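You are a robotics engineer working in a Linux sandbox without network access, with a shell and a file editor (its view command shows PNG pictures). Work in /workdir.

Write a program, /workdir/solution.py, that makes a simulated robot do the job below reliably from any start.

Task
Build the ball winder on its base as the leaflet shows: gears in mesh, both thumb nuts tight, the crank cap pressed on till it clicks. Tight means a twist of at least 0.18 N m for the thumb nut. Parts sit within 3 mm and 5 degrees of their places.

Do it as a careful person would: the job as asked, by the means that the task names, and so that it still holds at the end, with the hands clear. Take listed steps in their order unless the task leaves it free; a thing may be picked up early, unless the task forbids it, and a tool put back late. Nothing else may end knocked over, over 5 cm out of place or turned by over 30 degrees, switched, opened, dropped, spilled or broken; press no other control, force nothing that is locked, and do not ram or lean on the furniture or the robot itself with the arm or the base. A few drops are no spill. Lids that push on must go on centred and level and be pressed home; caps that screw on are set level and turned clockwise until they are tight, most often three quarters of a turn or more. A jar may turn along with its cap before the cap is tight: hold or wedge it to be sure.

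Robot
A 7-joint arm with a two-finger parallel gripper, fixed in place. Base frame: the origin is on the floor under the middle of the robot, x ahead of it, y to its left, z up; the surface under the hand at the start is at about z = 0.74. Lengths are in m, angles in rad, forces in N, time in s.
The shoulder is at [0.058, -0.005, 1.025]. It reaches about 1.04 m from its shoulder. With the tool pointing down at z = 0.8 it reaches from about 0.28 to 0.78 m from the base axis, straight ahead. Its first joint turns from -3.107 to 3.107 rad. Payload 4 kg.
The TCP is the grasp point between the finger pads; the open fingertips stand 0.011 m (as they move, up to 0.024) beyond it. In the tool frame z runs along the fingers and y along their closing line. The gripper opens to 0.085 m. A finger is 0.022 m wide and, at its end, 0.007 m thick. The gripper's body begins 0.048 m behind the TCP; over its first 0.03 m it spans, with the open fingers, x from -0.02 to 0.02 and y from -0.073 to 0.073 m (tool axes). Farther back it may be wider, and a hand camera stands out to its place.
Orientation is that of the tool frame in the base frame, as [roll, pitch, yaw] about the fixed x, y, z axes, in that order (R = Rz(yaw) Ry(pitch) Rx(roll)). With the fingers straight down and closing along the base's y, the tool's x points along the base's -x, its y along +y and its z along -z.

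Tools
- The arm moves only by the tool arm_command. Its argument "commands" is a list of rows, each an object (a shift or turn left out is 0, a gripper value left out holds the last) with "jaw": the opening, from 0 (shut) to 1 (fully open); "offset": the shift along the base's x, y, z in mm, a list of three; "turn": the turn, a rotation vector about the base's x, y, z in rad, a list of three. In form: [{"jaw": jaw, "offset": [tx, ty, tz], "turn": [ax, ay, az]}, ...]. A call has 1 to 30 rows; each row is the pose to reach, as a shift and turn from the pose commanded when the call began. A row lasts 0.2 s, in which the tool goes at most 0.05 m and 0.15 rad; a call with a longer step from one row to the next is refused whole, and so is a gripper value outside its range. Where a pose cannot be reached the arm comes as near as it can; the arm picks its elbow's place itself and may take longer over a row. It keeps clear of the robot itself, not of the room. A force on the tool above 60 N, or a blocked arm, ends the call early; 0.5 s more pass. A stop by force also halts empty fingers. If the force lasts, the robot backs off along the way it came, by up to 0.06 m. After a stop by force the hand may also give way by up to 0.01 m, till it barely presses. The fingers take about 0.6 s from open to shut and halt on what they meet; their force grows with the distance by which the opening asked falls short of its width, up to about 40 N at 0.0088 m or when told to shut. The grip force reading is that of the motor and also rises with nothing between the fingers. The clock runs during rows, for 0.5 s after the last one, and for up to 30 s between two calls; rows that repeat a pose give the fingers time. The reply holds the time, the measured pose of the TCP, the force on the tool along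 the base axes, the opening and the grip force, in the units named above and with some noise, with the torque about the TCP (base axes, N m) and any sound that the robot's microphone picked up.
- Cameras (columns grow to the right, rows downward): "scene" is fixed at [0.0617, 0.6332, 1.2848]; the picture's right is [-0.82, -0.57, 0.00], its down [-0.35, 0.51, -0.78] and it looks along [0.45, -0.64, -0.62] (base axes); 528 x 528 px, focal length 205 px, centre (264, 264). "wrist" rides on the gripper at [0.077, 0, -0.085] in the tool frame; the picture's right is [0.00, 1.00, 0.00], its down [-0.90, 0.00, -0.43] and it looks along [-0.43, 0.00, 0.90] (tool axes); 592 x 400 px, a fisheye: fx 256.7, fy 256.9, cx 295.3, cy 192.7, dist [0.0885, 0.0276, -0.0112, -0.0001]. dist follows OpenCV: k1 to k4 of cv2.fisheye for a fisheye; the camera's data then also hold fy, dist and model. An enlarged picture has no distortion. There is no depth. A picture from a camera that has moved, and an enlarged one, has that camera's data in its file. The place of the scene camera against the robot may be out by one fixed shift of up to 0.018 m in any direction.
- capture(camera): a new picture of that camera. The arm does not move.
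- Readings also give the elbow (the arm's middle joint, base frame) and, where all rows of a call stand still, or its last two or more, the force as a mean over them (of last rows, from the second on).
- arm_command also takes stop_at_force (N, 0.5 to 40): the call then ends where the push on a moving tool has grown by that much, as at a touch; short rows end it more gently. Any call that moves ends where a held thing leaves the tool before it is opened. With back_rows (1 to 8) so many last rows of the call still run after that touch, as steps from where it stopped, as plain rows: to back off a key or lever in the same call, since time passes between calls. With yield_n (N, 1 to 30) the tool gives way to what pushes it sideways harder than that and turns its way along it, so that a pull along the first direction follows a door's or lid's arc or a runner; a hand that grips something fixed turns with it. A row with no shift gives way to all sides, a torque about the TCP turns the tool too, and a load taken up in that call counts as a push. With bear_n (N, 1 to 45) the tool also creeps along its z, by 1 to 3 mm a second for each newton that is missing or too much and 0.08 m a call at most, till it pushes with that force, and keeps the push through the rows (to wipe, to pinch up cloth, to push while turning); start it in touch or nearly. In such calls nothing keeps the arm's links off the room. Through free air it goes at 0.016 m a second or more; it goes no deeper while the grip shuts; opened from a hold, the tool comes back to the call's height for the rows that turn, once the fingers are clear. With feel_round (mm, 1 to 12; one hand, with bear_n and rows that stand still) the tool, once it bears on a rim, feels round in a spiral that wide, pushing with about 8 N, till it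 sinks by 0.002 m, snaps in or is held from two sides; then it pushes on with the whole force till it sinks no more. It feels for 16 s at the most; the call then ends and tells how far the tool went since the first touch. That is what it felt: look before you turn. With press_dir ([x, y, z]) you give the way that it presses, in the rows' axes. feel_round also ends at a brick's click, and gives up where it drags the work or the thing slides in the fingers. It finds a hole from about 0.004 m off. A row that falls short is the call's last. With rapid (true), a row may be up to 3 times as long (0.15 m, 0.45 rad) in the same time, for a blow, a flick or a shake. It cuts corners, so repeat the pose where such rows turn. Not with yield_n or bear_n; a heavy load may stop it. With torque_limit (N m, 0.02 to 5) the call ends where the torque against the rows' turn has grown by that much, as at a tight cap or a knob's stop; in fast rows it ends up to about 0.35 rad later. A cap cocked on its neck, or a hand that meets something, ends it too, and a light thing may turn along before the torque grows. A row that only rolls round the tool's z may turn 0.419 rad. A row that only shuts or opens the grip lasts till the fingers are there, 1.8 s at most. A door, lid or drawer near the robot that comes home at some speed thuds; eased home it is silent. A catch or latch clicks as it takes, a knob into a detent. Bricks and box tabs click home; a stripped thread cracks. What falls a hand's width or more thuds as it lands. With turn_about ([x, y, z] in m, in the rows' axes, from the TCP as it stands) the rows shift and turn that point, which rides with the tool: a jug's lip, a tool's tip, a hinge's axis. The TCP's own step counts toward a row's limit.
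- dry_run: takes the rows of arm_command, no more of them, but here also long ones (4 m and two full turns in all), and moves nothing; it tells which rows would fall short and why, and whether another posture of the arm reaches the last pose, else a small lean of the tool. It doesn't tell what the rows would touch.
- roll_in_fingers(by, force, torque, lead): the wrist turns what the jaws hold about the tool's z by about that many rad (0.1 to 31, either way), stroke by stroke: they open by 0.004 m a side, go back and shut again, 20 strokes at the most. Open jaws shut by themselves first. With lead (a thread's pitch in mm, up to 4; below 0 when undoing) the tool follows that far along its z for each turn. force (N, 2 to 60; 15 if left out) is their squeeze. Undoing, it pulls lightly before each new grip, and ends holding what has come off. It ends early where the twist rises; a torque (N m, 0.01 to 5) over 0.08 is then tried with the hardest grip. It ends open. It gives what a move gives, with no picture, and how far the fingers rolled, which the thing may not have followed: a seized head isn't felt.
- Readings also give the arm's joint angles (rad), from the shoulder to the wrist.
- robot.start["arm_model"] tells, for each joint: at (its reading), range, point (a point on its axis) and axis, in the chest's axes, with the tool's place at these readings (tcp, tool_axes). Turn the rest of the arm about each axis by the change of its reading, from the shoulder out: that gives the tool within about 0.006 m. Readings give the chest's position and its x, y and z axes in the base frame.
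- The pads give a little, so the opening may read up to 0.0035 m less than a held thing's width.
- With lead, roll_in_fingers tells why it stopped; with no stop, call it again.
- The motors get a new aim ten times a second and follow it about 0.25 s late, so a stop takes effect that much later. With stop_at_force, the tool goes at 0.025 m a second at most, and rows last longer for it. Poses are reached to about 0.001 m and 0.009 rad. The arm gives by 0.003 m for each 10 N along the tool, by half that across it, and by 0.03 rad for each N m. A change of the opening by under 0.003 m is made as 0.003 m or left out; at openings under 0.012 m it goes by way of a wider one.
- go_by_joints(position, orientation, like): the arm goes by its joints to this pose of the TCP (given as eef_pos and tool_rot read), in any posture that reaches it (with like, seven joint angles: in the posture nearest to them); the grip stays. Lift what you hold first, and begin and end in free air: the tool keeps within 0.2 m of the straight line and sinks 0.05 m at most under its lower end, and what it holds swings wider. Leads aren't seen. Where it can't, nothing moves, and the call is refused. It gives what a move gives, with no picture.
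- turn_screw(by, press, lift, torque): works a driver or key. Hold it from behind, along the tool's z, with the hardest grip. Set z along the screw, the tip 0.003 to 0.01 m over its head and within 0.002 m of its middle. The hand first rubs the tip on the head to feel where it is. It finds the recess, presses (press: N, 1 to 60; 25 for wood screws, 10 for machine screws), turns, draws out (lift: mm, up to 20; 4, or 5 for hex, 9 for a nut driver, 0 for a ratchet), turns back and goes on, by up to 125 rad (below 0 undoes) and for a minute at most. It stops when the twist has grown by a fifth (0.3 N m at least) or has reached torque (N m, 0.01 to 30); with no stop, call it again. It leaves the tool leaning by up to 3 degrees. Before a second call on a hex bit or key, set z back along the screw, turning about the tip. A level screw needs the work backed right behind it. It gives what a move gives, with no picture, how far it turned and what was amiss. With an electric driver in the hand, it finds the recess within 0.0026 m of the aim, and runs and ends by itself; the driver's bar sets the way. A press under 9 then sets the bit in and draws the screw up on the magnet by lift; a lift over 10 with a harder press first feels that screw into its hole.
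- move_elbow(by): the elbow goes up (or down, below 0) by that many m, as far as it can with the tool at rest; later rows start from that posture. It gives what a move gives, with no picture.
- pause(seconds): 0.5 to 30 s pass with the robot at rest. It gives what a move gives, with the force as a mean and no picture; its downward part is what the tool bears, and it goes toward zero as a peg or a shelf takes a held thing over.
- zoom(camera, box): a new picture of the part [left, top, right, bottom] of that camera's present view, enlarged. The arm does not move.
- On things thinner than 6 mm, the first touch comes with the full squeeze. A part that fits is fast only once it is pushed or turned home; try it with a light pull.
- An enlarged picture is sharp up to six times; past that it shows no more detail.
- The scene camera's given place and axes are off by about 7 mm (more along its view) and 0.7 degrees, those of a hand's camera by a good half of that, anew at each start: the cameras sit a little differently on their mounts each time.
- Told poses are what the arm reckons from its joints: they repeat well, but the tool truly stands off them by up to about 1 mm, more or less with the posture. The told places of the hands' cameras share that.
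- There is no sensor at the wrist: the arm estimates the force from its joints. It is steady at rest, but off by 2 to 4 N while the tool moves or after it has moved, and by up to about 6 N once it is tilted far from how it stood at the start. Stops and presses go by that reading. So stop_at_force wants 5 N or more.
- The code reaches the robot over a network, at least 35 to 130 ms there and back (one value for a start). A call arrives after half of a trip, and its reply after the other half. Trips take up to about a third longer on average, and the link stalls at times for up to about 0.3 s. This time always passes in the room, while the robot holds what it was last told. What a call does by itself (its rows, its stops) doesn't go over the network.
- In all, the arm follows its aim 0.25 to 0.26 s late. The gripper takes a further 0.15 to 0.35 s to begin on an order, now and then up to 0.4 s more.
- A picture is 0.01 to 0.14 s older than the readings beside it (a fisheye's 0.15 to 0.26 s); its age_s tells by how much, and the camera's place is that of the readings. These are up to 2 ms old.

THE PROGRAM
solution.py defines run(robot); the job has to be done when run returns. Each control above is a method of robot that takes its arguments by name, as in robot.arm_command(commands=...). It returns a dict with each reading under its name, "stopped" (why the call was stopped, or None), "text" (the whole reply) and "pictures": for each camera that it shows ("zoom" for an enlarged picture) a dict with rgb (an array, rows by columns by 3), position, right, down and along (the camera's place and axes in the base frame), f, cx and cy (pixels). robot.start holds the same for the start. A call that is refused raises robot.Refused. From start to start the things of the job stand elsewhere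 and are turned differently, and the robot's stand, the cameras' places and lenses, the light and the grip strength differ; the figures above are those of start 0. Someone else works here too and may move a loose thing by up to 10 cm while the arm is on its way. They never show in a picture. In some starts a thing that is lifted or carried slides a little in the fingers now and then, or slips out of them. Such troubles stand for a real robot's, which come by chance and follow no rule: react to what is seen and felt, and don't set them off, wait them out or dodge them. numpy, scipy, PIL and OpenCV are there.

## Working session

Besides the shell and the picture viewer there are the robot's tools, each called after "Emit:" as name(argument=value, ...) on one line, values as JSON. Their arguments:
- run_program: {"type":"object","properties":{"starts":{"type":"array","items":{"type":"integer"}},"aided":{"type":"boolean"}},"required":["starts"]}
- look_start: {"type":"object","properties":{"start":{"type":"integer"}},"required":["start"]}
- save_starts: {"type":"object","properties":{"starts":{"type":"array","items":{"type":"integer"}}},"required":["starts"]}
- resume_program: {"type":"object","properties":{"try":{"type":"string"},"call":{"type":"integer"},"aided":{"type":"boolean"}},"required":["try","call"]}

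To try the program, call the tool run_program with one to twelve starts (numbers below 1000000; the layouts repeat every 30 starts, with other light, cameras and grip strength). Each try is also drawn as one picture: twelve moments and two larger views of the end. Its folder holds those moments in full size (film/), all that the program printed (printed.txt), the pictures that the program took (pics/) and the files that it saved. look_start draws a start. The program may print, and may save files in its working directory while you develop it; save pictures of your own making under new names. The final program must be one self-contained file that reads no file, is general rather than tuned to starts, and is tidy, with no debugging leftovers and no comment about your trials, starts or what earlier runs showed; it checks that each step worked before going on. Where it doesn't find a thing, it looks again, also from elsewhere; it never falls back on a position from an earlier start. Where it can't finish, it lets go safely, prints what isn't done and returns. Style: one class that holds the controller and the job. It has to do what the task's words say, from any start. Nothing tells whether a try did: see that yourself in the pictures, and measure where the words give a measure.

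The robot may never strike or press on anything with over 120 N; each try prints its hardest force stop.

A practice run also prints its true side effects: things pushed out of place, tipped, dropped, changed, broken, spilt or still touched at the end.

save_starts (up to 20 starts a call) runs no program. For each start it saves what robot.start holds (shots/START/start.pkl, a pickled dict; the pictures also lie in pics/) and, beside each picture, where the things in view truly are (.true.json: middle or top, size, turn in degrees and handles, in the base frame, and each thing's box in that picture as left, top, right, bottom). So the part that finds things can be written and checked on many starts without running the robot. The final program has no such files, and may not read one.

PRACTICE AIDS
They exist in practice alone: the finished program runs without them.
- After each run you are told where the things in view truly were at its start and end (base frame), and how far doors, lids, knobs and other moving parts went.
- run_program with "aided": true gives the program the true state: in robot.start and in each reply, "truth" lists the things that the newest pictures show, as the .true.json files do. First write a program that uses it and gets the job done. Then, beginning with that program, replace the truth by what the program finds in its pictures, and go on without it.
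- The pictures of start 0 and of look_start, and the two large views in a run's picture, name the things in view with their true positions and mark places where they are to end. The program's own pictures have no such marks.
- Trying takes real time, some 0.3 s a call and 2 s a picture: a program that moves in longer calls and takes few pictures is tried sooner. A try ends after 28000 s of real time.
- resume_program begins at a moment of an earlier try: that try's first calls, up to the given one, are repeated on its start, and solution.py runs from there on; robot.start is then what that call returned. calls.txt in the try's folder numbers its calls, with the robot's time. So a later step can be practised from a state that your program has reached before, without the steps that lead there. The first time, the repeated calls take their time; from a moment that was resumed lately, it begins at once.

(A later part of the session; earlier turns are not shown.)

Emit:
run_program(starts=[16,17,18,20], aided=true)

```text
start 16: the program ran to its end; ended at 552 s after 253 calls; force stops 0; side effects: bw bridge is still touched; picture: runs/028_start16/film.png
truly, at the start (base frame, m): large gear middle [0.5, 0.489, 0.76], turned -68.0 degrees; middle gear middle [0.596, 0.371, 0.75], turned -62.0 degrees; small gear middle [0.36, 0.161, 0.76], turned 58.0 degrees; bridge plate middle [0.71, 0.39, 0.754], turned -90.0 degrees; spacer middle [0.633, -0.277, 0.752], turned -133.0 degrees; spacer middle [0.686, 0.132, 0.752], turned 44.0 degrees; crank middle [0.391, -0.089, 0.764], turned 6.0 degrees; winding cone middle [0.448, 0.097, 0.784], turned 5.0 degrees; yarn guide middle [0.474, -0.181, 0.791], turned -67.0 degrees; thumb nut middle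 [0.521, -0.021, 0.747], turned -166.0 degrees; thumb nut middle [0.648, -0.026, 0.747], turned -164.0 degrees; crank cap middle [0.71, -0.017, 0.748], turned 15.0 degrees
truly, at the end (base frame, m): large gear middle [0.5, 0.489, 0.76], turned -68.0 degrees; middle gear middle [0.596, 0.371, 0.75], turned -62.0 degrees; small gear middle [0.36, 0.161, 0.76], turned 58.0 degrees; bridge plate middle [0.651, 0.176, 0.758], turned -115.0 degrees; spacer middle [0.693, 0.128, 0.752], turned 39.0 degrees; crank middle [0.672, 0.076, 0.753], turned -55.0 degrees; winding cone middle [0.448, 0.097, 0.784], turned 5.0 degrees; yarn guide middle [0.474, -0.181, 0.791], turned -67.0 degrees; leaflet middle [0.857, 0.14, 0.873], turned -88.0 degrees; plate rest middle [0.71, 0.397, 0.746], turned -90.0 degrees
cpu 149 calls 253 time 551.8

start 17: the program ran to its end; ended at 544 s after 255 calls; force stops 0; side effects: none; picture: runs/028_start17/film.png
truly, at the start (base frame, m): large gear middle [0.434, 0.192, 0.76], turned 29.0 degrees; middle gear middle [0.506, 0.501, 0.75], turned -113.0 degrees; small gear middle [0.529, 0.366, 0.76], turned -135.0 degrees; bridge plate middle [0.69, 0.483, 0.754], turned -94.0 degrees; spacer middle [0.672, 0.14, 0.752], turned -170.0 degrees; spacer middle [0.466, -0.026, 0.752], turned 162.0 degrees; crank middle [0.342, 0.06, 0.764], turned -106.0 degrees; winding cone middle [0.688, -0.001, 0.784], turned 45.0 degrees; yarn guide middle [0.449, -0.162, 0.791], turned -53.0 degrees; thumb nut middle [0.733, -0.117, 0.747], turned 108.0 degrees; thumb nut middle [0.419, 0.101, 0.747], turned -118.0 degrees; crank cap middle [0.487, -0.221, 0.748], turned 155.0 degrees
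truly, at the end (base frame, m): large gear middle [0.428, 0.203, 0.76], turned 75.0 degrees; middle gear middle [0.506, 0.501, 0.75], turned -113.0 degrees; small gear middle [0.59, 0.428, 0.76], turned 135.0 degrees; bridge plate middle [0.69, 0.483, 0.754], turned -94.0 degrees; spacer middle [0.672, 0.14, 0.752], turned -170.0 degrees; spacer middle [0.466, -0.026, 0.752], turned 162.0 degrees; crank middle [0.342, 0.06, 0.764], turned -106.0 degrees; winding cone middle [0.563, -0.044, 0.784], turned 13.0 degrees; yarn guide middle [0.449, -0.162, 0.791], turned -53.0 degrees; thumb nut middle [0.733, -0.117, 0.747], turned 108.0 degrees; thumb nut middle [0.419, 0.101, 0.747], turned -118.0 degrees; crank cap middle [0.487, -0.221, 0.748], turned 155.0 degrees; plate rest middle [0.69, 0.483, 0.746], turned -94.0 degrees; leaflet middle [0.861, 0.22, 0.873], turned -89.0 degrees
cpu 126 calls 255 time 544.4

start 18: the program ran to its end; ended at 818 s after 365 calls; force stops 0; side effects: none; picture: runs/028_start18/film.png
truly, at the start (base frame, m): large gear middle [0.41, 0.199, 0.76], turned 3.0 degrees; middle gear middle [0.538, 0.323, 0.75], turned 113.0 degrees; small gear middle [0.599, 0.517, 0.76], turned -100.0 degrees; bridge plate middle [0.653, 0.301, 0.754], turned -67.0 degrees; spacer middle [0.465, -0.099, 0.752], turned 175.0 degrees; spacer middle [0.407, 0.05, 0.752], turned -141.0 degrees; crank middle [0.671, 0.059, 0.764], turned -100.0 degrees; winding cone middle [0.679, -0.103, 0.784], turned -40.0 degrees; yarn guide middle [0.662, -0.243, 0.791], turned -89.0 degrees; thumb nut middle [0.475, 0.002, 0.747], turned -17.0 degrees; thumb nut middle [0.516, -0.244, 0.747], turned -13.0 degrees; crank cap middle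 [0.636, -0.187, 0.748], turned 174.0 degrees
truly, at the end (base frame, m): large gear middle [0.41, 0.199, 0.76], turned 3.0 degrees; middle gear middle [0.538, 0.323, 0.75], turned 113.0 degrees; small gear middle [0.599, 0.517, 0.76], turned -100.0 degrees; bridge plate middle [0.689, 0.313, 0.742], turned -66.0 degrees; spacer middle [0.465, -0.099, 0.752], turned 175.0 degrees; spacer middle [0.407, 0.05, 0.752], turned -141.0 degrees; crank middle [0.518, -0.142, 0.764], turned 164.0 degrees; winding cone middle [0.679, -0.103, 0.784], turned -40.0 degrees; yarn guide middle [0.714, 0.101, 0.791], turned 105.0 degrees; thumb nut middle [0.475, 0.002, 0.747], turned -17.0 degrees; thumb nut middle [0.516, -0.244, 0.747], turned -13.0 degrees; crank cap middle [0.62, -0.217, 0.748], turned 154.0 degrees; plate rest middle [0.626, 0.288, 0.746], turned -57.0 degrees; leaflet middle [0.872, 0.104, 0.873], turned -91.0 degrees
cpu 224 calls 365 time 817.8

start 20: the program ran to its end; ended at 812 s after 369 calls; force stops 1, the hardest at 60 N; side effects: none; picture: runs/028_start20/film.png
truly, at the start (base frame, m): large gear middle [0.431, 0.134, 0.76], turned -179.0 degrees; middle gear middle [0.568, 0.363, 0.75], turned 115.0 degrees; small gear middle [0.409, 0.254, 0.76], turned 154.0 degrees; bridge plate middle [0.702, 0.369, 0.754], turned -102.0 degrees; spacer middle [0.634, -0.079, 0.752], turned 122.0 degrees; spacer middle [0.506, 0.08, 0.752], turned -74.0 degrees; crank middle [0.349, -0.159, 0.764], turned 89.0 degrees; winding cone middle [0.519, -0.096, 0.784], turned 42.0 degrees; yarn guide middle [0.656, -0.297, 0.791], turned -125.0 degrees; thumb nut middle [0.665, 0.063, 0.747], turned 38.0 degrees; thumb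 nut middle [0.495, -0.353, 0.747], turned -34.0 degrees; crank cap middle [0.552, -0.244, 0.748], turned 179.0 degrees
truly, at the end (base frame, m): large gear middle [0.431, 0.134, 0.76], turned -179.0 degrees; middle gear middle [0.64, -0.157, 0.75], turned -145.0 degrees; small gear middle [0.448, 0.25, 0.76], turned 165.0 degrees; bridge plate middle [0.702, 0.369, 0.754], turned -102.0 degrees; spacer middle [0.642, -0.061, 0.748], turned 76.0 degrees; spacer middle [0.452, -0.201, 0.752], turned -7.0 degrees; crank middle [0.349, -0.159, 0.764], turned 89.0 degrees; winding cone middle [0.447, -0.105, 0.784], turned 21.0 degrees; yarn guide middle [0.656, -0.297, 0.791], turned -125.0 degrees; thumb nut middle [0.665, 0.063, 0.747], turned 38.0 degrees; thumb nut middle [0.495, -0.353, 0.747], turned -34.0 degrees; crank cap middle [0.552, -0.244, 0.748], turned 179.0 degrees
cpu 191 calls 369 time 812.2
```

```bash
cd /workdir && python brief.py 028 | grep -v -E 'take .* True' | cut -c1-115 | head -170
```

```text
##### 028_start16
-- cap drill 0
[54] DROP cap [283 99 57 ]
[68] measured cap 0.8 [ 707.26 -139.9 740.79] 1 25 TRUE cap [707, -139, 748] 0
[74] confirm OK cap
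[76] DROP cap [ 4 31 88]
[90] measured cap 0.78 [728. 154.23 741.11] 1 25 TRUE cap [728, 155, 748] 0
[96] confirm OK cap
[96] put down cap 0 [620 -12 770 -2 -0 0 ]
-- crank drill 0
[112] DROP crank [20 41 70]
[126] measured crank 0.4 [671.94 117.11 759.65] 146 94 TRUE crank [671, 76, 753] 90
[140] survey
[148] measured crank 0.42 [671.84 115.1 759.08] 148 101 TRUE crank [671, 76, 753] 90
[148] TROUBLE there is no room to grip the crank
[161] measured crank 0.45 [690.06 65.73 742.19] 8 118 TRUE crank [671, 76, 753] 90
[165] TROUBLE the fingers met something at the crank
[177] measured crank 0.44 [689.99 65.84 742.27] 9 119 TRUE crank [671, 76, 753] 90
[181] TROUBLE the fingers met something at the crank
[193] measured crank 0.44 [689.69 66.87 741.94] 6 116 TRUE crank [671, 76, 753] 90
[197] TROUBLE the fingers met something at the crank
-- plate drill 0
[211] DROP plate [-27 33 96]
[224] measured plate 0.81 [641.68 181.06 756.7 ] 2 -110 TRUE plate [641, 181, 759] 2
[228] confirm OK plate
[230] DROP plate [-11 56 100]
[249] measured plate 0.81 [649.82 176.05 755.27] 13 -116 TRUE plate [650, 176, 758] 12
[253] confirm OK plate
last step plate drill 0
##### 028_start17
-- small drill 0
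[44] DROP small [-208 -85 59]
[58] measured small 0.74 [527.7 442.06 740.37] 0 29 TRUE small [528, 442, 760] 0
[64] confirm OK small
[66] DROP small [-226 4 53]
[80] measured small 0.81 [621.37 388.57 758.47] 105 -36 TRUE small [609, 373, 753] 105
[80] take small [662 34 772 30 43 -20] 45 False 308
[84] put down small 18 [675 39 766 110 -42 -0 ]
[98] measured small 0.81 [591.21 425.97 740.37] 1 46 TRUE small [591, 426, 760] 0
[104] confirm OK small
[104] put down small 0 [679 38 774 6 -0 0 ]
-- cone drill 0
[119] DROP cone [-10 -17 154 ]
[137] survey
[145] measured cone 0.83 [536.86 196.9 788.87] 114 27 TRUE cone [504, 174, 771] 115
[145] take cone [478 20 786 -3 51 33] 44 False 266
[149] put down cone 20 [521 -5 791 5 -40 -0 ]
[154] TROUBLE the arm stopped on its way: None
[156] TROUBLE the arm stopped on its way: None
[157] TROUBLE the arm stopped on its way: None
[159] TROUBLE the arm stopped on its way: None
[160] TROUBLE the arm stopped on its way: None
[162] TROUBLE the arm stopped on its way: None
[163] TROUBLE the arm stopped on its way: None
[165] TROUBLE the arm stopped on its way: None
-- large drill 0
[175] DROP large [ 27 -23 119]
[188] measured large 0.87 [525.06 170.26 756.16] 0 37 TRUE large [525, 170, 776] 0
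[188] take large [495 20 790 2 0 0] 36 False 1
[192] put down large 0 [420 28 774 1 -0 -0 ]
[205] measured large 0.92 [428.32 203.16 740.12] 0 45 TRUE large [428, 203, 760] 0
[211] confirm OK large
[213] DROP large [ 77 -26 108]
[226] measured large 0.77 [565.24 126.13 782.77] 39 -38 TRUE large [559, 115, 799] 39
[226] take large [511 13 818 51 -0 -4] 36 False 50
[230] put down large 0 [429 30 774 44 -40 -0 ]
[244] measured large 0.82 [428.36 203.47 740.26] 0 15 TRUE large [428, 204, 760] 0
[250] confirm OK large
[250] put down large 0 [420 28 774 1 -0 -0 ]
last step large drill 0
##### 028_start18
-- crank drill 0
[56] DROP crank [247 -47 54 ]
[69] measured crank 0.73 [ 552.39 -138.27 738.04] 1 -159 TRUE crank [534, -145, 764] 0
[75] confirm OK crank
[77] DROP crank [247 -47 65]
[91] measured crank 0.77 [ 525.36 -205.24 738.25] 1 120 TRUE crank [516, -187, 764] 0
[97] confirm OK crank
[97] put down crank 0 [500 -17 768 1 0 0 ]
-- guide drill 0
[113] DROP guide [-158 51 80]
[127] measured guide 0.74 [661.7 300.44 766.94] 90 -52 TRUE guide [632, 260, 766] 90
[127] take guide [647 25 788 27 45 0] 32 False 142
[131] put down guide 4 [657 7 770 -97 -41 -0 ]
[146] measured guide 0.74 [713.19 101.11 741.73] 0 25 TRUE guide [713, 101, 791] 0
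[152] confirm OK guide
[154] DROP guide [ -1 127 98]
[168] measured guide 0.72 [723.58 129.85 749.24] 89 -18 TRUE guide [686, 96, 749] 90
[168] take guide [652 9 768 32 49 0] 32 False 125
[172] put down guide 0 [657 7 768 -97 -40 -0 ]
[187] measured guide 0.73 [713.51 99.69 742.38] 0 -23 TRUE guide [713, 100, 791] 0
[193] confirm OK guide
[193] put down guide 0 [661 8 819 6 -0 0 ]
-- cap drill 0
[211] DROP cap [ 63 -40 87]
[225] measured cap 0.72 [456.46 43.45 740.02] 1 -26 TRUE cap [457, 44, 748] 0
[231] confirm OK cap
[233] DROP cap [317 34 54]
[247] measured cap 0.77 [ 644.21 -268.92 755.81] 178 -69 TRUE cap [645, -268, 748] 180
[247] take cap [627 -24 770 3 50 2] 32 False 438
[251] put down cap 90 [581 -22 767 -82 -40 0 ]
[265] measured cap 0.73 [ 600.56 -210.75 748.8 ] 88 -30 TRUE cap [603, -203, 749] 89
[265] take cap [578 -20 771 96 -13 -1] 32 False 155
[269] put down cap 20 [583 -21 764 6 55 -0 ]
[278] joints [-0.812, 1.141, -1.272, 1.093, -2.084, -1.529, 2.569] [-0.379, 0.422, -0.014, 1.47, 0.007, 1.251, -0.0
[286] measured cap 0.82 [ 620.58 -217.05 740.27] 0 19 TRUE cap [621, -217, 748] 0
[292] confirm OK cap
[292] put down cap 0 [600 -21 770 6 -0 0 ]
-- plate drill 0
[308] DROP plate [-210 95 39 ]
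[321] measured plate 0.84 [689.71 312.78 740.47] 0 -66 TRUE plate [689, 313, 742] 0
[322] TROUBLE there is no room to grip the plate
[334] measured plate 0.86 [689.74 312.94 740.46] 0 -66 TRUE plate [689, 313, 742] 0
[335] TROUBLE there is no room to grip the plate
[347] measured plate 0.86 [689.77 312.88 740.07] 1 -66 TRUE plate [689, 313, 742] 0
[348] TROUBLE there is no room to grip the plate
[360] measured plate 0.86 [689.74 312.9 740.36] 0 -66 TRUE plate [689, 313, 742] 0
[361] TROUBLE there is no room to grip the plate
last step plate drill 0
##### 028_start20
-- small drill 0
[43] DROP small [-41 25 83]
[56] measured small 0.57 [611.22 169.25 775.09] 103 15 TRUE small [594, 181, 770] 102
[56] take small [581 16 786 -46 -16 0] 45 False 499
[60] put down small 103 [521 33 771 -78 -17 0 ]
[73] measured small 0.8 [487.93 295.64 758.36] 102 30 TRUE small [474, 311, 754] 102
[73] take small [517 36 773 98 -27 -0] 45 False 176
[77] put down small 18 [450 33 763 -48 57 -0 ]
[87] joints [0.049, 0.679, -0.831, 1.689, -2.571, -1.026, 2.637] [0.546, 0.421, -0.035, 1.473, 0.016, 1.243, -0.014
[95] measured small 0.87 [451.79 246.83 740.09] 0 -30 TRUE small [452, 248, 760] 0
[101] confirm OK small
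[103] DROP small [-86 -20 90 ]
[116] measured small 0.8 [610.64 221.4 774.78] 105 26 TRUE small [621, 206, 769] 105
[116] take small [596 20 789 -78 -0 -4] 45 False 493
[120] put down small 103 [521 33 772 -78 2 0 ]
[121] TROUBLE the arm stopped on its way: stopped in row 8: the force on the tool passed its limit at 60 N (the rea
[121] put down small 103 [521 33 772 -78 2 0 ]
[138] measured small 0.81 [485.2 291.87 759.08] 105 41 TRUE small [497, 277, 753] 105
[138] take small [513 32 773 -86 -30 7] 45 False 227
[142] put down small 18 [450 33 763 -48 57 -0 ]
[156] measured small 0.85 [446.09 243. 740.37] 0 -12 TRUE small [447, 244, 760] 0
[162] confirm OK small
[162] put down small 0 [459 32 774 -2 -0 -0 ]
-- spacer drill 0
[177] DROP spacer [ 300 -133 56 ]
[190] measured spacer 0.73 [632.72 -80.51 740.12] 0 -6 TRUE spacer [634, -79, 752] 0
[196] confirm OK spacer
[198] DROP spacer [151 -2 83]
[211] measured spacer 0.83 [ 461.07 -243.95 748.68] 90 43 TRUE spacer [463, -231, 748] 90
[211] take spacer [458 -28 771 115 -35 2] 30 False 177
[215] put down spacer 0 [423 -29 765 44 55 -0 ]
[229] measured spacer 0.8 [ 449.88 -202.44 740.05] 0 44
[235] confirm OK spacer
[235] put down spacer 0 [439 -27 773 -2 0 -0 ]
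-- middle drill 0
[250] DROP middle [-235 -3 67]
[263] measured middle 0.81 [596.39 343.14 740.3 ] 0 -7 TRUE middle [597, 344, 750] 0
[269] confirm OK middle
[271] DROP middle [-16 -17 110]
[285] measured middle 0.79 [549.15 58.86 778. ] 141 178 TRUE middle [554, 55, 769] 141
[285] take middle [500 5 784 -57 -46 -8] 60 False 285
[289] put down middle 40 [597 -14 765 -75 55 -0 ]
[303] measured middle 0.85 [ 639.23 -163.7 740.06] 0 10 TRUE middle [640, -163, 750] 0
[309] confirm OK middle
[309] put down middle 0 [600 -15 775 0 0 0 ]
-- cone drill 0
[324] DROP cone [220 -80 98]
[337] measured cone 0.87 [458.99 -98.09 740.19] 0 -15 TRUE cone [460, -97, 784] 0
[343] confirm OK cone
[345] DROP cone [ 190 -134 95]
```

```bash
cd /workdir; ls; wc -l src/*; cat mk.sh; cat src/a_geometry.py
```

```text
brief.py
dev.py
lib0.py
m_base.py
m_base2.py
m_col.py
m_fing.py
m_parts.py
m_parts2.py
mk.sh
mkdrill.py
mkres.py
montage.py
pics
runs
shots
slips.py
solution.py
src
start0
t1.py
t2.py
t_any.py
t_find.py
t_lay.py
t_mount.py
t_sur.py
vis.py
  490 src/a_geometry.py
  484 src/b_vision.py
  694 src/c_job.py
   51 src/y_drill.py
   27 src/y_drop.py
   59 src/z_dev.py
 1805 total
#!/bin/sh
cd /workdir; cat src/a_geometry.py src/b_vision.py src/c_job.py > solution.py
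[ "$1" = final ] || cat src/z_dev.py >> solution.py
[ "$1" = drop -o "$1" = drill ] && cat src/y_$1.py >> solution.py && echo "$2" >> solution.py
python -c "import ast;ast.parse(open('/workdir/solution.py').read())" && wc -l solution.py
"""Builds the ball winder on its base, in the order of the leaflet.

Lengths are in mm, angles in rad, poses are 4 x 4 matrices. A part's own frame has its origin in
the middle of its foot, with z up its bore. The winder's frame lies on top of its base, with x to
the right and y to the back as in the leaflet's view from above.
"""
from itertools import product
from types import SimpleNamespace as Record

import cv2
import numpy as np
from scipy import ndimage
from scipy.spatial import ConvexHull
from scipy.spatial.transform import Rotation

PI = np.pi
DEG = PI / 180
UP = np.array([0.0, 0.0, 1.0])
inv = np.linalg.inv
norm = np.linalg.norm


# ---------------------------------------------------------------- poses

def pose(p=(0, 0, 0), turn=(0, 0, 0)):
    """The pose at p, turned by a rotation vector."""
    T = np.eye(4)
    T[:3, :3] = cv2.Rodrigues(np.array(turn, float))[0]
    T[:3, 3] = p
    return T


def upright(p, yaw=0.0):
    return pose(p, (0, 0, yaw))


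def apply(T, points):
    return np.asarray(points, float) @ T[:3, :3].T + T[:3, 3]


def nudged(T, shift=(0, 0, 0), turn=(0, 0, 0)):
    """T shifted, and turned about its own origin, along the world's axes."""
    moved = pose(turn=turn) @ T
    moved[:3, 3] = T[:3, 3] + shift
    return moved


def turned(T, angles):
    """T turned about the vertical through its origin, by each of the angles."""
    return [nudged(T, turn=(0, 0, angle)) for angle in angles]


def turn_between(A, B):
    return Rotation.from_matrix(B[:3, :3] @ A[:3, :3].T).as_rotvec()


def yaw_of(T):
    return np.arctan2(T[1, 0] - T[0, 1], T[0, 0] + T[1, 1])


def lean_of(T):
    return np.arccos(np.clip(T[2, 2], -1, 1))


def wrap(angle, period=2 * PI):
    return (angle + period / 2) % period - period / 2


# ---------------------------------------------------------------- solids

def drum(z0, z1, r0, r1=None, x=0, y=0):
    return ("drum", x, y, z0, z1, r0, r0 if r1 is None else r1)


def box(z0, z1, half_x, half_y, x=0, y=0):
    return ("box", x, y, z0, z1, half_x, half_y)


def bar(z0, z1, half_x, half_y):
    """A long box in six pieces, so that its outline can bend in the fisheye."""
    return [box(z0, z1, half_x / 6 + 0.3, half_y, x=half_x * k / 6) for k in range(-5, 6, 2)]


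def gap_to(solids, points):
    """Distance of each point from the nearest solid; below zero inside."""
    gap = np.full(points.shape[:-1], np.inf)
    for form, x, y, z0, z1, a, b in solids:
        dx, dy, z = points[..., 0] - x, points[..., 1] - y, points[..., 2]
        if form == "drum":
            side = np.hypot(dx, dy) - a - (b - a) * np.clip((z - z0) / (z1 - z0), 0, 1)
        else:
            side = np.maximum(abs(dx) - a, abs(dy) - b)
        gap = np.minimum(gap, np.maximum(side, np.maximum(z0 - z, z - z1)))
    return gap


def lowest_point(solids, T):
    """The height of the lowest point of the solids at the pose T."""
    up = T[2, :3]
    return T[2, 3] + min(up[0] * x + up[1] * y + min(up[2] * z0, up[2] * z1)
                         - (max(a, b) * np.hypot(*up[:2]) if form == "drum" else abs(up[0]) * a + abs(up[1]) * b)
                         for form, x, y, z0, z1, a, b in solids)


def skin(solids, step=5.0):
    """Points spread over the surfaces of the solids."""
    points = []
    for form, x, y, z0, z1, a, b in solids:
        if form == "drum":
            rim = np.linspace(0, 2 * PI, max(10, int(2 * PI * max(a, b) / step)), endpoint=False)
            rim, half = np.column_stack([np.cos(rim), np.sin(rim)]), max(a, b)
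        else:
            t = np.linspace(-1, 1, int(2 * max(a, b) / step) + 2)
            rim = np.vstack([np.column_stack(c) for s in (-1, 1) for c in ((t, 0 * t + s), (0 * t + s, t))])
            half = min(a, b)
        levels = [(1, t) for t in np.linspace(0, 1, int((z1 - z0) / step) + 2)]
        levels += [(s, 1) for s in np.arange(0, 1, min(1, 1.5 * step / half))]
        for scale, t in levels:
            size = a + (b - a) * t if form == "drum" else np.array([a, b])
            points.append(np.column_stack([rim * size * scale + (x, y), np.full(len(rim), z0 + (z1 - z0) * t)]))
    return np.vstack(points)


def hidden(solids, points, eye, margin):
    """Which points the solids, grown by margin, hide from the eye."""
    steps = np.concatenate([np.arange(0.7, 12, 0.7), np.arange(12, 140, 2.0)])
    way = (eye - points) / norm(eye - points, axis=1, keepdims=True)
    return (gap_to(solids, points[:, None] + way[:, None] * steps[:, None]) < margin).any(axis=1)


# ---------------------------------------------------------------- edges: rows of place and direction

def ring(r, z, x=0, y=0):
    a = np.linspace(0, 2 * PI, int(np.clip(5 * r, 28, 90)), endpoint=False)
    return np.column_stack([x + r * np.cos(a), y + r * np.sin(a), z + 0 * a, -np.sin(a), np.cos(a), 0 * a])


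def line(a, b, count=None, trim=0.08):
    a, b = np.array(a, float), np.array(b, float)
    length = norm(b - a)
    t = np.linspace(trim, 1 - trim, count or int(np.clip(length / 1.5, 3, 50)))[:, None]
    return np.hstack([a + t * (b - a), np.tile((b - a) / length, (len(t), 1))])


def square(half_x, half_y):
    return np.array([[half_x, half_y], [-half_x, half_y], [-half_x, -half_y], [half_x, -half_y]])


def polygon(corners, z):
    return np.vstack([line((*a, z), (*b, z)) for a, b in zip(corners, np.roll(corners, -1, axis=0))])


def flanks(eye, z0, z1, r0, r1=None, x=0, y=0):
    """The two lines at which a drum's side is seen to end."""
    r1 = r0 if r1 is None else r1
    dx, dy = eye[0] - x, eye[1] - y
    spread = np.arccos(np.clip((r0 + (r1 - r0) * (eye[2] - z0) / (z1 - z0)) / (np.hypot(dx, dy) + 1e-6), -1, 1))
    count = int(np.clip((z1 - z0) / 2, 4, 16))
    return np.vstack([line((x + r0 * np.cos(a), y + r0 * np.sin(a), z0),
                           (x + r1 * np.cos(a), y + r1 * np.sin(a), z1), count)
                      for a in np.arctan2(dy, dx) + np.array([-spread, spread])])


def rounded_block(eye, corners, z0, z1, radius):
    """The outline of a block with rounded edges; its corners run anticlockwise."""
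    edges = []
    for a, b in zip(corners, np.roll(corners, -1, axis=0)):
        out = np.array([b[1] - a[1], a[0] - b[0]]) / norm(b - a)
        across = (eye[:2] - a) @ out + radius
        z = z1 - radius if across < radius else z0 + radius
        rise = eye[2] - z
        angle = np.arctan2(rise, across) - np.arccos(min(radius / np.hypot(across, rise), 1))
        shift, z = out * radius * (np.cos(angle) - 1), z + radius * np.sin(angle)
        edges.append(line((*(a + shift), z), (*(b + shift), z), trim=min(0.3, 4 / norm(b - a))))
    return np.vstack(edges)


def teeth(count, root, tip):
    tooth = [line((root, s * 2.3, 8), (tip, s * 0.95, 8), 2, 0.3) for s in (-1, 1)]
    tooth.append(line((tip, -1, 8), (tip, 1, 8), 1, 0.5))
    return np.vstack([moved_edges(upright((0, 0, 0), 2 * PI * k / count), np.vstack(tooth)) for k in range(count)])


def flutes(count, root, tip, z):
    corners = [(r * np.cos(k * PI / count), r * np.sin(k * PI / count), z) for k, r in enumerate([tip, root] * count + [tip])]
    return np.vstack([line(a, b, 1, 0.5) for a, b in zip(corners, corners[1:])])


def moved_edges(T, edges):
    return np.hstack([apply(T, edges[:, :3]), edges[:, 3:] @ T[:3, :3].T])


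def hoop(eye, z, radius, wire):
    a = np.linspace(0, 2 * PI, 28, endpoint=False)
    middle = np.column_stack([radius * np.cos(a), 0 * a, z + radius * np.sin(a)])
    along = np.column_stack([-np.sin(a), 0 * a, np.cos(a)])
    out = np.cross(along, eye - middle)
    out /= norm(out, axis=1, keepdims=True)
    return np.vstack([np.hstack([middle + s * wire * out, along]) for s in (-1, 1)])


# ---------------------------------------------------------------- the kit

BASE_HEIGHT = 16.0
REST_HEIGHT = 12.0
PINS = {"large": (45.1, 0, 54), "middle": (-17.7, 0, 29), "small": (-55.5, 0, 54),
        "right": (115, 0, 43), "left": (-115, 0, 43), "corner": (-118, 47, 18)}
AXLES = ("large", "middle", "small")
CRANK_ARM = np.array([[-13.5, -13.5], [13.5, -13.5], [53, -7.3], [53, 7.3], [13.5, 13.5], [-13.5, 13.5]])
DRIVE_EDGES = np.vstack([ring(4.2, 41), polygon(square(6.8, 6.8), 41), polygon(square(8, 8), 39.5),
                         ring(11.4, 28), ring(12, 27.4)]
                        + [line((*c, 28), (*c, 39.5)) for c in square(8, 8)])
NUT_EDGES = [ring(4.3, 15), flutes(24, 12.45, 13.1, 14.4), flutes(24, 12.45, 13.1, 5.6), ring(7.8, 0), ring(4.3, 0)]
DRIVE_SOLIDS = [drum(0, 27.6, 12), box(20, 39.8, 8, 8), box(30, 41, 6.8, 6.8)]


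def base_edges(eye):
    edges = [rounded_block(eye, square(135, 62), -BASE_HEIGHT, 0, 2)]
    for name, (x, y, top) in PINS.items():
        edges += [ring(2.95 if name in ("left", "right") else 2.8, top, x, y), flanks(eye, 4, top - 3, 4, x=x, y=y)]
        if name in AXLES:
            edges.append(ring(8, 2, x, y))
    return edges


def plate_edges(eye):
    holes = (("left", 4.3), ("right", 4.3), ("middle", 4.2), ("large", 12.5), ("small", 12.5))
    return [polygon(square(128, 20), 5)] + [ring(r, 5, PINS[name][0]) for name, r in holes]


def shape(colour, solids, edges, period=None, painted=None):
    """period: the turn after which it looks the same; painted: how many of the solids have the colour."""
    hulls, middle = [skin([s], 12.0) for s in solids], skin(solids[:painted]).mean(axis=0)
    return Record(colour=colour, solids=solids, opaque=solids, edges=edges, period=period, teeth=0, skin=skin(solids, 4.0),
                  hulls=hulls, painted=hulls[:painted], middle=middle, radius=norm(np.vstack(hulls) - middle, axis=1).max(),
                  height=max(s[4] for s in solids))


def gear(colour, count, root, hub, hub_edges, period):
    wheel = teeth(count, root, root + 5.1)
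    form = shape(colour, [drum(0, 7.9, root + 3)] + hub, lambda eye: [wheel, hub_edges, flanks(eye, 9, hub[0][4] - 1, hub[0][5])], period)
    form.opaque, form.teeth = [drum(0, 7.9, root)] + hub, count
    return form


def joined(things):
    """The things as one shape in the world's frame."""
    def edges(eye):
        return [moved_edges(t.pose, np.vstack(SHAPES[t.kind].edges(apply(inv(t.pose), eye)))) for t in things]

    return Record(opaque=[], edges=edges, period=None, teeth=0)


def leaflet_shape():
    """The leaflet on its stand, from the middle of its lower edge: a wedge with a foot behind."""
    def slope(x, t):
        return np.array([210 * x, 146 * t, 3 + 262 * t])

    cells = [np.array([slope(x + dx, t + dt) for dx in (0, 0.25) for dt in (0, 0.25)])
             for x in np.arange(-1, 1, 0.25) for t in np.arange(0, 1, 0.25)]
    sheet = np.array([slope(x, t) for x in np.linspace(-1, 1, 54) for t in np.linspace(0, 1, 40)])
    foot = (1, 1.32, 0.02)
    edges = [line(slope(-1, 0), slope(1, 0))] + [line(slope(x, 0), slope(x, 0.8), 25) for x in (-1, 1)]
    return Record(colour="any", solids=[], opaque=[], edges=lambda eye: edges, skin=np.vstack([sheet, sheet[abs(sheet[:, 0]) > 200] * foot]),
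                  hulls=[np.vstack([cell, cell * foot]) for cell in cells], radius=290)


SHAPES = {
    "base": shape("white", bar(-BASE_HEIGHT, 0, 134.3, 61.5) + [drum(0, top - 2, 4, x=x, y=y) for x, y, top in PINS.values()]
                  + [box(-BASE_HEIGHT, -10, 8, 11, x=x) for x in (-142, 142)], base_edges, 2 * PI, painted=6),
    "leaflet": leaflet_shape(),
    "rest": shape("any", [box(0, REST_HEIGHT, 6, 26, x=x) for x in (-88, 88)] + bar(0, REST_HEIGHT, 88, 8), None),
    "plate": shape("grey", bar(0, 5, 127.7, 20), plate_edges, 2 * PI),
    "large": gear("red", 32, 37, DRIVE_SOLIDS, DRIVE_EDGES, PI / 2),
    "middle": gear("yellow", 18, 19.6, [drum(0, 20.6, 9)], np.vstack([ring(4.2, 21), ring(8.4, 21), ring(9, 20.4)]), PI / 9),
    "small": gear("blue", 12, 12.1, DRIVE_SOLIDS, DRIVE_EDGES, PI / 2),
    "cone": shape("white", [drum(0, 4, 34), drum(3, 84, 17.3, 12.9), drum(83, 88, 15, 14)],
                  lambda eye: [polygon(square(8.5, 8.5), 0), ring(34, 0), ring(34, 4), ring(15, 84), ring(14, 88), flanks(eye, 5, 78, 17.2, 13.2)]),
    "crank": shape("red", [box(0, 14, 13, 13), box(0, 12, 11, 11, x=22), box(0, 10, 11, 8, x=41),
                           drum(10, 43, 7.3, 8.9, x=45), drum(42.5, 48, 8.9, 4.5, x=45)],
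                   lambda eye: [polygon(square(8.5, 8.5), 0), polygon(square(8.5, 8.5), 14.6), rounded_block(eye, CRANK_ARM, 0, 14.6, 0.8),
                                flanks(eye, 16, 42, 8, 9.1, x=45)], 2 * PI, painted=3),
    "nut": shape("yellow", [drum(5, 14.5, 12.5), drum(0, 5.5, 8)], lambda eye: NUT_EDGES, PI / 12),
    "guide": shape("green", [drum(0, 30, 10), drum(29.5, 35, 10, 5), drum(34, 84, 1.3), box(83, 100, 8, 1)],
                   lambda eye: [ring(10, 0), ring(10, 16.5), ring(10, 30), ring(5, 35), flanks(eye, 1, 29, 10),
                                flanks(eye, 38, 80, 1.5), hoop(eye, 91, 7.5, 1.3)], PI, painted=2),
    "spacer": shape("black", [drum(0, 23.6, 9)],
                    lambda eye: [ring(4.4, 0), ring(4.4, 24), ring(8.4, 24), ring(9, 23.4), ring(9, 0.5), flanks(eye, 1, 23, 9)]),
    "cap": shape("black", [drum(0, 10, 10), drum(9, 12.6, 9.4), drum(12, 15, 9, 4)],
                 lambda eye: [ring(10, 0), ring(4.3, 0), ring(10, 10), ring(9.4, 12.6), flanks(eye, 1, 10, 10)]),
}

# The leaflet's steps: the part, its pin, and the height of its foot over the base.
STEPS = [("large", "large", 2), ("middle", "middle", 2), ("small", "small", 2), ("spacer", "right", 0), ("spacer", "left", 0),
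         ("plate", None, 24), ("nut", "right", 29), ("nut", "left", 29), ("crank", "large", 29.5), ("cap", "large", 44),
         ("cone", "small", 30), ("guide", "corner", 0)]
THREAD_LENGTH = 7.3
THREAD_PITCH = 1.25


def hold(width, z, depth, x=0, headings=np.arange(24) * PI / 12):
    """A place to grip a part: its width at the point x, z, and how far the fingertips best reach past that."""
    return Record(width=width, point=(x, 0, z), depths=(depth, 3.5, 1.2), headings=headings)


# A part is mounted by its first hold; the others serve to fetch it or to stand it up.
HOLDS = {"large": [hold(24, 19, 8.5)], "middle": [hold(18, 16, 5.5), hold(48, 4, 8)], "small": [hold(24, 19, 8.5), hold(33, 4, 8)],
         "spacer": [hold(18, 12, 7), hold(18, 18, 7)], "plate": [hold(40, 2.5, 8.5, x, (0, PI)) for x in (0, -22, 22, -44, 44)],
         "nut": [hold(26, 10, 7), hold(26, 7, 5)],
         "crank": [hold(27, 8, 5.5, headings=(0, PI)), hold(17, 30, 8, x=45, headings=(PI / 2, -PI / 2))],
         "cap": [hold(20, 7, 5), hold(20, 3, 5)], "cone": [hold(30, 60, 10), hold(32, 36, 10)],
         "guide": [hold(4, 63, 8, headings=(0, PI)), hold(20, 17, 8)]}

# How the hand may stand to a part to mount it, or to fetch it: tilt and cant in degrees, and how far aside.
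STRAIGHT = [(0, 0, aside) for aside in (0, -4.5, 4.5)]
MOUNTING = {"plate": list(product((0, 8, 16, 24, 32), (0, -3, 3, -6, 6), [0])), "nut": STRAIGHT[:1], "cap": STRAIGHT[:1],
            "guide": STRAIGHT[:1]}
FETCHING = list(product(range(-175, 176, 5), [0], (0, -3.5, 3.5, -7, 7)))
FETCHING_PLATE = list(product(range(-40, 41, 10), range(-48, 49, 6), [0]))

# The leans, in degrees, from which a part drops back on its foot, and at which it rests when it has tipped.
LEANS = {"large": (40, []), "middle": (40, [141]), "small": (18, [103]), "spacer": (10, [90]), "plate": (0, []),
         "nut": (20, [90, 98]), "crank": (14, [90]), "cap": (20, [90]), "cone": (20, [104]), "guide": (7, [90])}
MOST_LEAN = {"plate": 60, "spacer": 100}
CLEAR_HEIGHT = 148.0
CARRY_HEIGHT = 30.0

# The turns, in degrees, that a close look tries from what the outline suggested.
TURNS_TO_TRY = {"large": np.arange(0, 11.25, 0.75), "middle": np.arange(0, 20, 1.25), "small": np.arange(0, 30, 2),
                "plate": np.add.outer((0, 180), np.arange(-4, 4.1, 0.5)).ravel(), "crank": np.arange(-14, 14.1),
                "guide": np.arange(0, 180, 5), "nut": np.arange(0, 15, 1.5)}

# The share of its edges that a close look meets on a part that is what it seems.
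GOOD_SHARE = {"large": 0.5, "middle": 0.5, "small": 0.5, "spacer": 0.65, "plate": 0.5, "nut": 0.62, "crank": 0.42, "cap": 0.65,
              "cone": 0.55, "guide": 0.5}


def stands(T):
    """Whether a part at T stands upright on the table, or on the plate's rest."""
    return lean_of(T) < 0.01 and abs(T[2, 3] - TABLE - REST_HEIGHT / 2) < REST_HEIGHT / 2 + 0.01


def on_pin(thing, seat):
    """Whether a part sits on the pin of a seat, at whatever height."""
    return norm((thing.pose - seat)[:2, 3]) < 3 and lean_of(thing.pose) < 12 * DEG


def loose_part(kind, T, score, sure=False):
    """An entry of the map; sure once its kind is certain, measured once it was seen from three sides."""
    return Record(kind=kind, pose=T, score=score, sure=sure, measured=False)


def alike(kind):
    """The kinds that can't be told apart from afar."""
    return ("spacer", "cap") if kind in ("spacer", "cap") else (kind,)


def overlap(a, b):
    """Whether two things would take up the same room."""
    points = apply(inv(b.pose) @ a.pose, SHAPES[a.kind].skin[::3])
    near = a.kind in alike(b.kind) and norm((a.pose - b.pose)[:2, 3]) < 17
    return near or gap_to(SHAPES[b.kind].solids, points).min() < -2


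# ---------------------------------------------------------------- the hand, in the tool's frame

FULL_OPENING = 85.0
PALM = [box(-80, -58, 30, 45)]
TOLD_MOUNT = pose((76.9, 0, -83.5), (0, -np.arcsin(0.4301), 0)) @ upright((0, 0, 0), PI / 2)


def fingertip(opening):
    """How far the fingertips stand beyond the TCP."""
    return np.sqrt(57.5 ** 2 - (opening / 2 - 5.7) ** 2) - 33


def finger_solids(opening):
    tip, half = fingertip(opening), opening / 2
    return [solid for s in (-1, 1) for solid in (
        box(tip - 37.5, tip, 11, 3.5, y=s * (half + 3.5)),
        box(tip - 37.5, tip - 8, 8, 3.5, y=s * (half + 9)),
        box(tip - 58, tip - 36, 19.5, 9, y=s * (half + 10)),
        box(tip - 58, tip - 36, 14, 17, y=s * (half + 18)),
        box(-66, tip - 56, 19.5, half / 4 + 24, y=s * (0.75 * half + 25)))]


def hand_solids(opening):
    body = [box(-100, -60, 30, 70), drum(-330, -72, 46), box(-130, -84, 15, 22, x=-48)]
    cameras = [box(-135, -74, 38, 20, x=68), box(-180, -140, 40, 50, x=42)]
    return finger_solids(opening) + body + cameras


SHUT_HAND = hand_solids(25)


# ---------------------------------------------------------------- the arm

TABLE = 740.0
SHOULDER = np.array([60.0, 0.0, 1025.0])
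WRIST_TO_TCP = 309.5
REACH = 727.0
ROLL_LIMIT = 150 * DEG
DOWN = pose(turn=(PI, 0, 0))


def tool_pose(p, heading, tilt=0.0, cant=0.0):
    """Fingers down, the camera toward heading; tilt swings the fingers toward the camera's side, cant across."""
    return upright(p, heading) @ pose(turn=(0, -tilt, 0)) @ pose(turn=(cant, 0, 0)) @ DOWN


def grip_pose(hold, heading, tilt=0.0, cant=0.0, aside=0.0, depth=0.0):
    """The tool's pose in a part's frame: the hold's point lies aside along the pads, and depth behind their tips."""
    return tool_pose(hold.point, heading, tilt, cant) @ pose((aside, 0, depth - fingertip(hold.width)))


def backed(T, by):
    """The tool's pose T drawn back, as nearly upward as the pads allow."""
    way = UP - T[:3, 1] * T[2, 1]
    return nudged(T, by * way / norm(way))


def rest_for(kind, grip):
    """The most upright way to set a part down from a grip: (its lean, its pose on the table at the origin), or None."""
    spare, tipped = LEANS[kind]
    level = pose(turn=np.cross(grip[:3, 1], UP) * -np.arcsin(grip[2, 1]) / np.hypot(*grip[:2, 1]))
    for lean in [s * a * DEG for a in [0, spare / 2, spare] + tipped for s in (1, -1)]:
        T = pose(turn=(level @ grip)[:3, 1] * lean) @ level
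        T = nudged(T, (TABLE - (SHAPES[kind].skin @ T[2, :3]).min()) * UP)
        if -44 * DEG < np.arctan2((T @ grip)[2, 0], -(T @ grip)[2, 2]) < 60 * DEG:
            lift = max(TABLE + 1.5 - lowest_point(SHUT_HAND, T @ grip), 0)
            if lift < (15 if kind == "plate" else 2):
                return abs(lean), nudged(T, lift * UP)
    return None


def to_polar(T):
    """A tool pose as the arm sees it: radius, bearing, height, roll from the bearing, tilt and cant."""
    x, y = T[:2, 3] - SHOULDER[:2]
    heading, tilt, cant = np.arctan2(T[1, 0], T[0, 0]), np.arcsin(np.clip(T[2, 0], -1, 1)), np.arctan2(-T[2, 1], -T[2, 2])
    return np.array([np.hypot(x, y), np.arctan2(y, x), T[2, 3], wrap(heading - np.arctan2(y, x)), tilt, cant])


def from_polar(radius, bearing, height, roll, tilt=0.0, cant=0.0):
    p = (SHOULDER[0] + radius * np.cos(bearing), SHOULDER[1] + radius * np.sin(bearing), height)
    return tool_pose(p, bearing + roll, tilt, cant)


def within_reach(T):
    """T, drawn in level toward the shoulder as far as the arm needs."""
    wrist = apply(T, (0, 0, -WRIST_TO_TCP)) - SHOULDER
    share = np.sqrt(max(REACH ** 2 - wrist[2] ** 2, 0)) / norm(wrist[:2])
    return nudged(T, wrist * (1, 1, 0) * min(share - 1, 0))


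def reachable(T, rise=40):
    """Whether the arm can take the pose and rise straight from it."""
    raised, wrist = nudged(T, rise * UP), apply(T, (0, 0, -WRIST_TO_TCP)) - SHOULDER
    return abs(to_polar(T)[3]) < ROLL_LIMIT and norm(wrist) > 290 and norm(within_reach(raised) - raised) < 0.01


def between(A, B, step):
    """Poses from A to B, at most step and a row's turn apart."""
    shift, turn = B[:3, 3] - A[:3, 3], turn_between(A, B)
    count = int(max(norm(shift) / step, norm(turn) / 0.145)) + 1
    return [nudged(A, shift * k / count, turn * k / count) for k in range(1, count + 1)]


def stages(a, b, step):
    """Polar figures that change evenly from a to b, at most step and a row's turn apart."""
    d = b - a
    length = norm([d[0], d[1] * max(a[0], b[0]), d[2]])
    count = int(max(length / step, (abs(d[1] + d[3]) + abs(d[4]) + abs(d[5])) / 0.14)) + 1
    return [a + d * k / count for k in range(1, count + 1)]


def swing(a, b, step=36.0):
    return [within_reach(from_polar(*figures)) for figures in stages(a, b, step)]


def skyline(things, margin=12, cell=4):
    """A function that gives the height which clears the things by margin, over any points."""
    def cells(points):
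        return tuple(np.clip(points[:, :2] / cell + 300, 0, 599).astype(int).T)

    heights = np.full((600, 600), TABLE, np.float32)
    for thing in things:
        points = apply(thing.pose, SHAPES[thing.kind].skin)
        np.maximum.at(heights, cells(points), points[:, 2] + margin)
    heights = cv2.dilate(heights, cv2.getStructuringElement(cv2.MORPH_ELLIPSE, (2 * (margin // cell) + 3,) * 2))
    return lambda points: heights[cells(points)]
```

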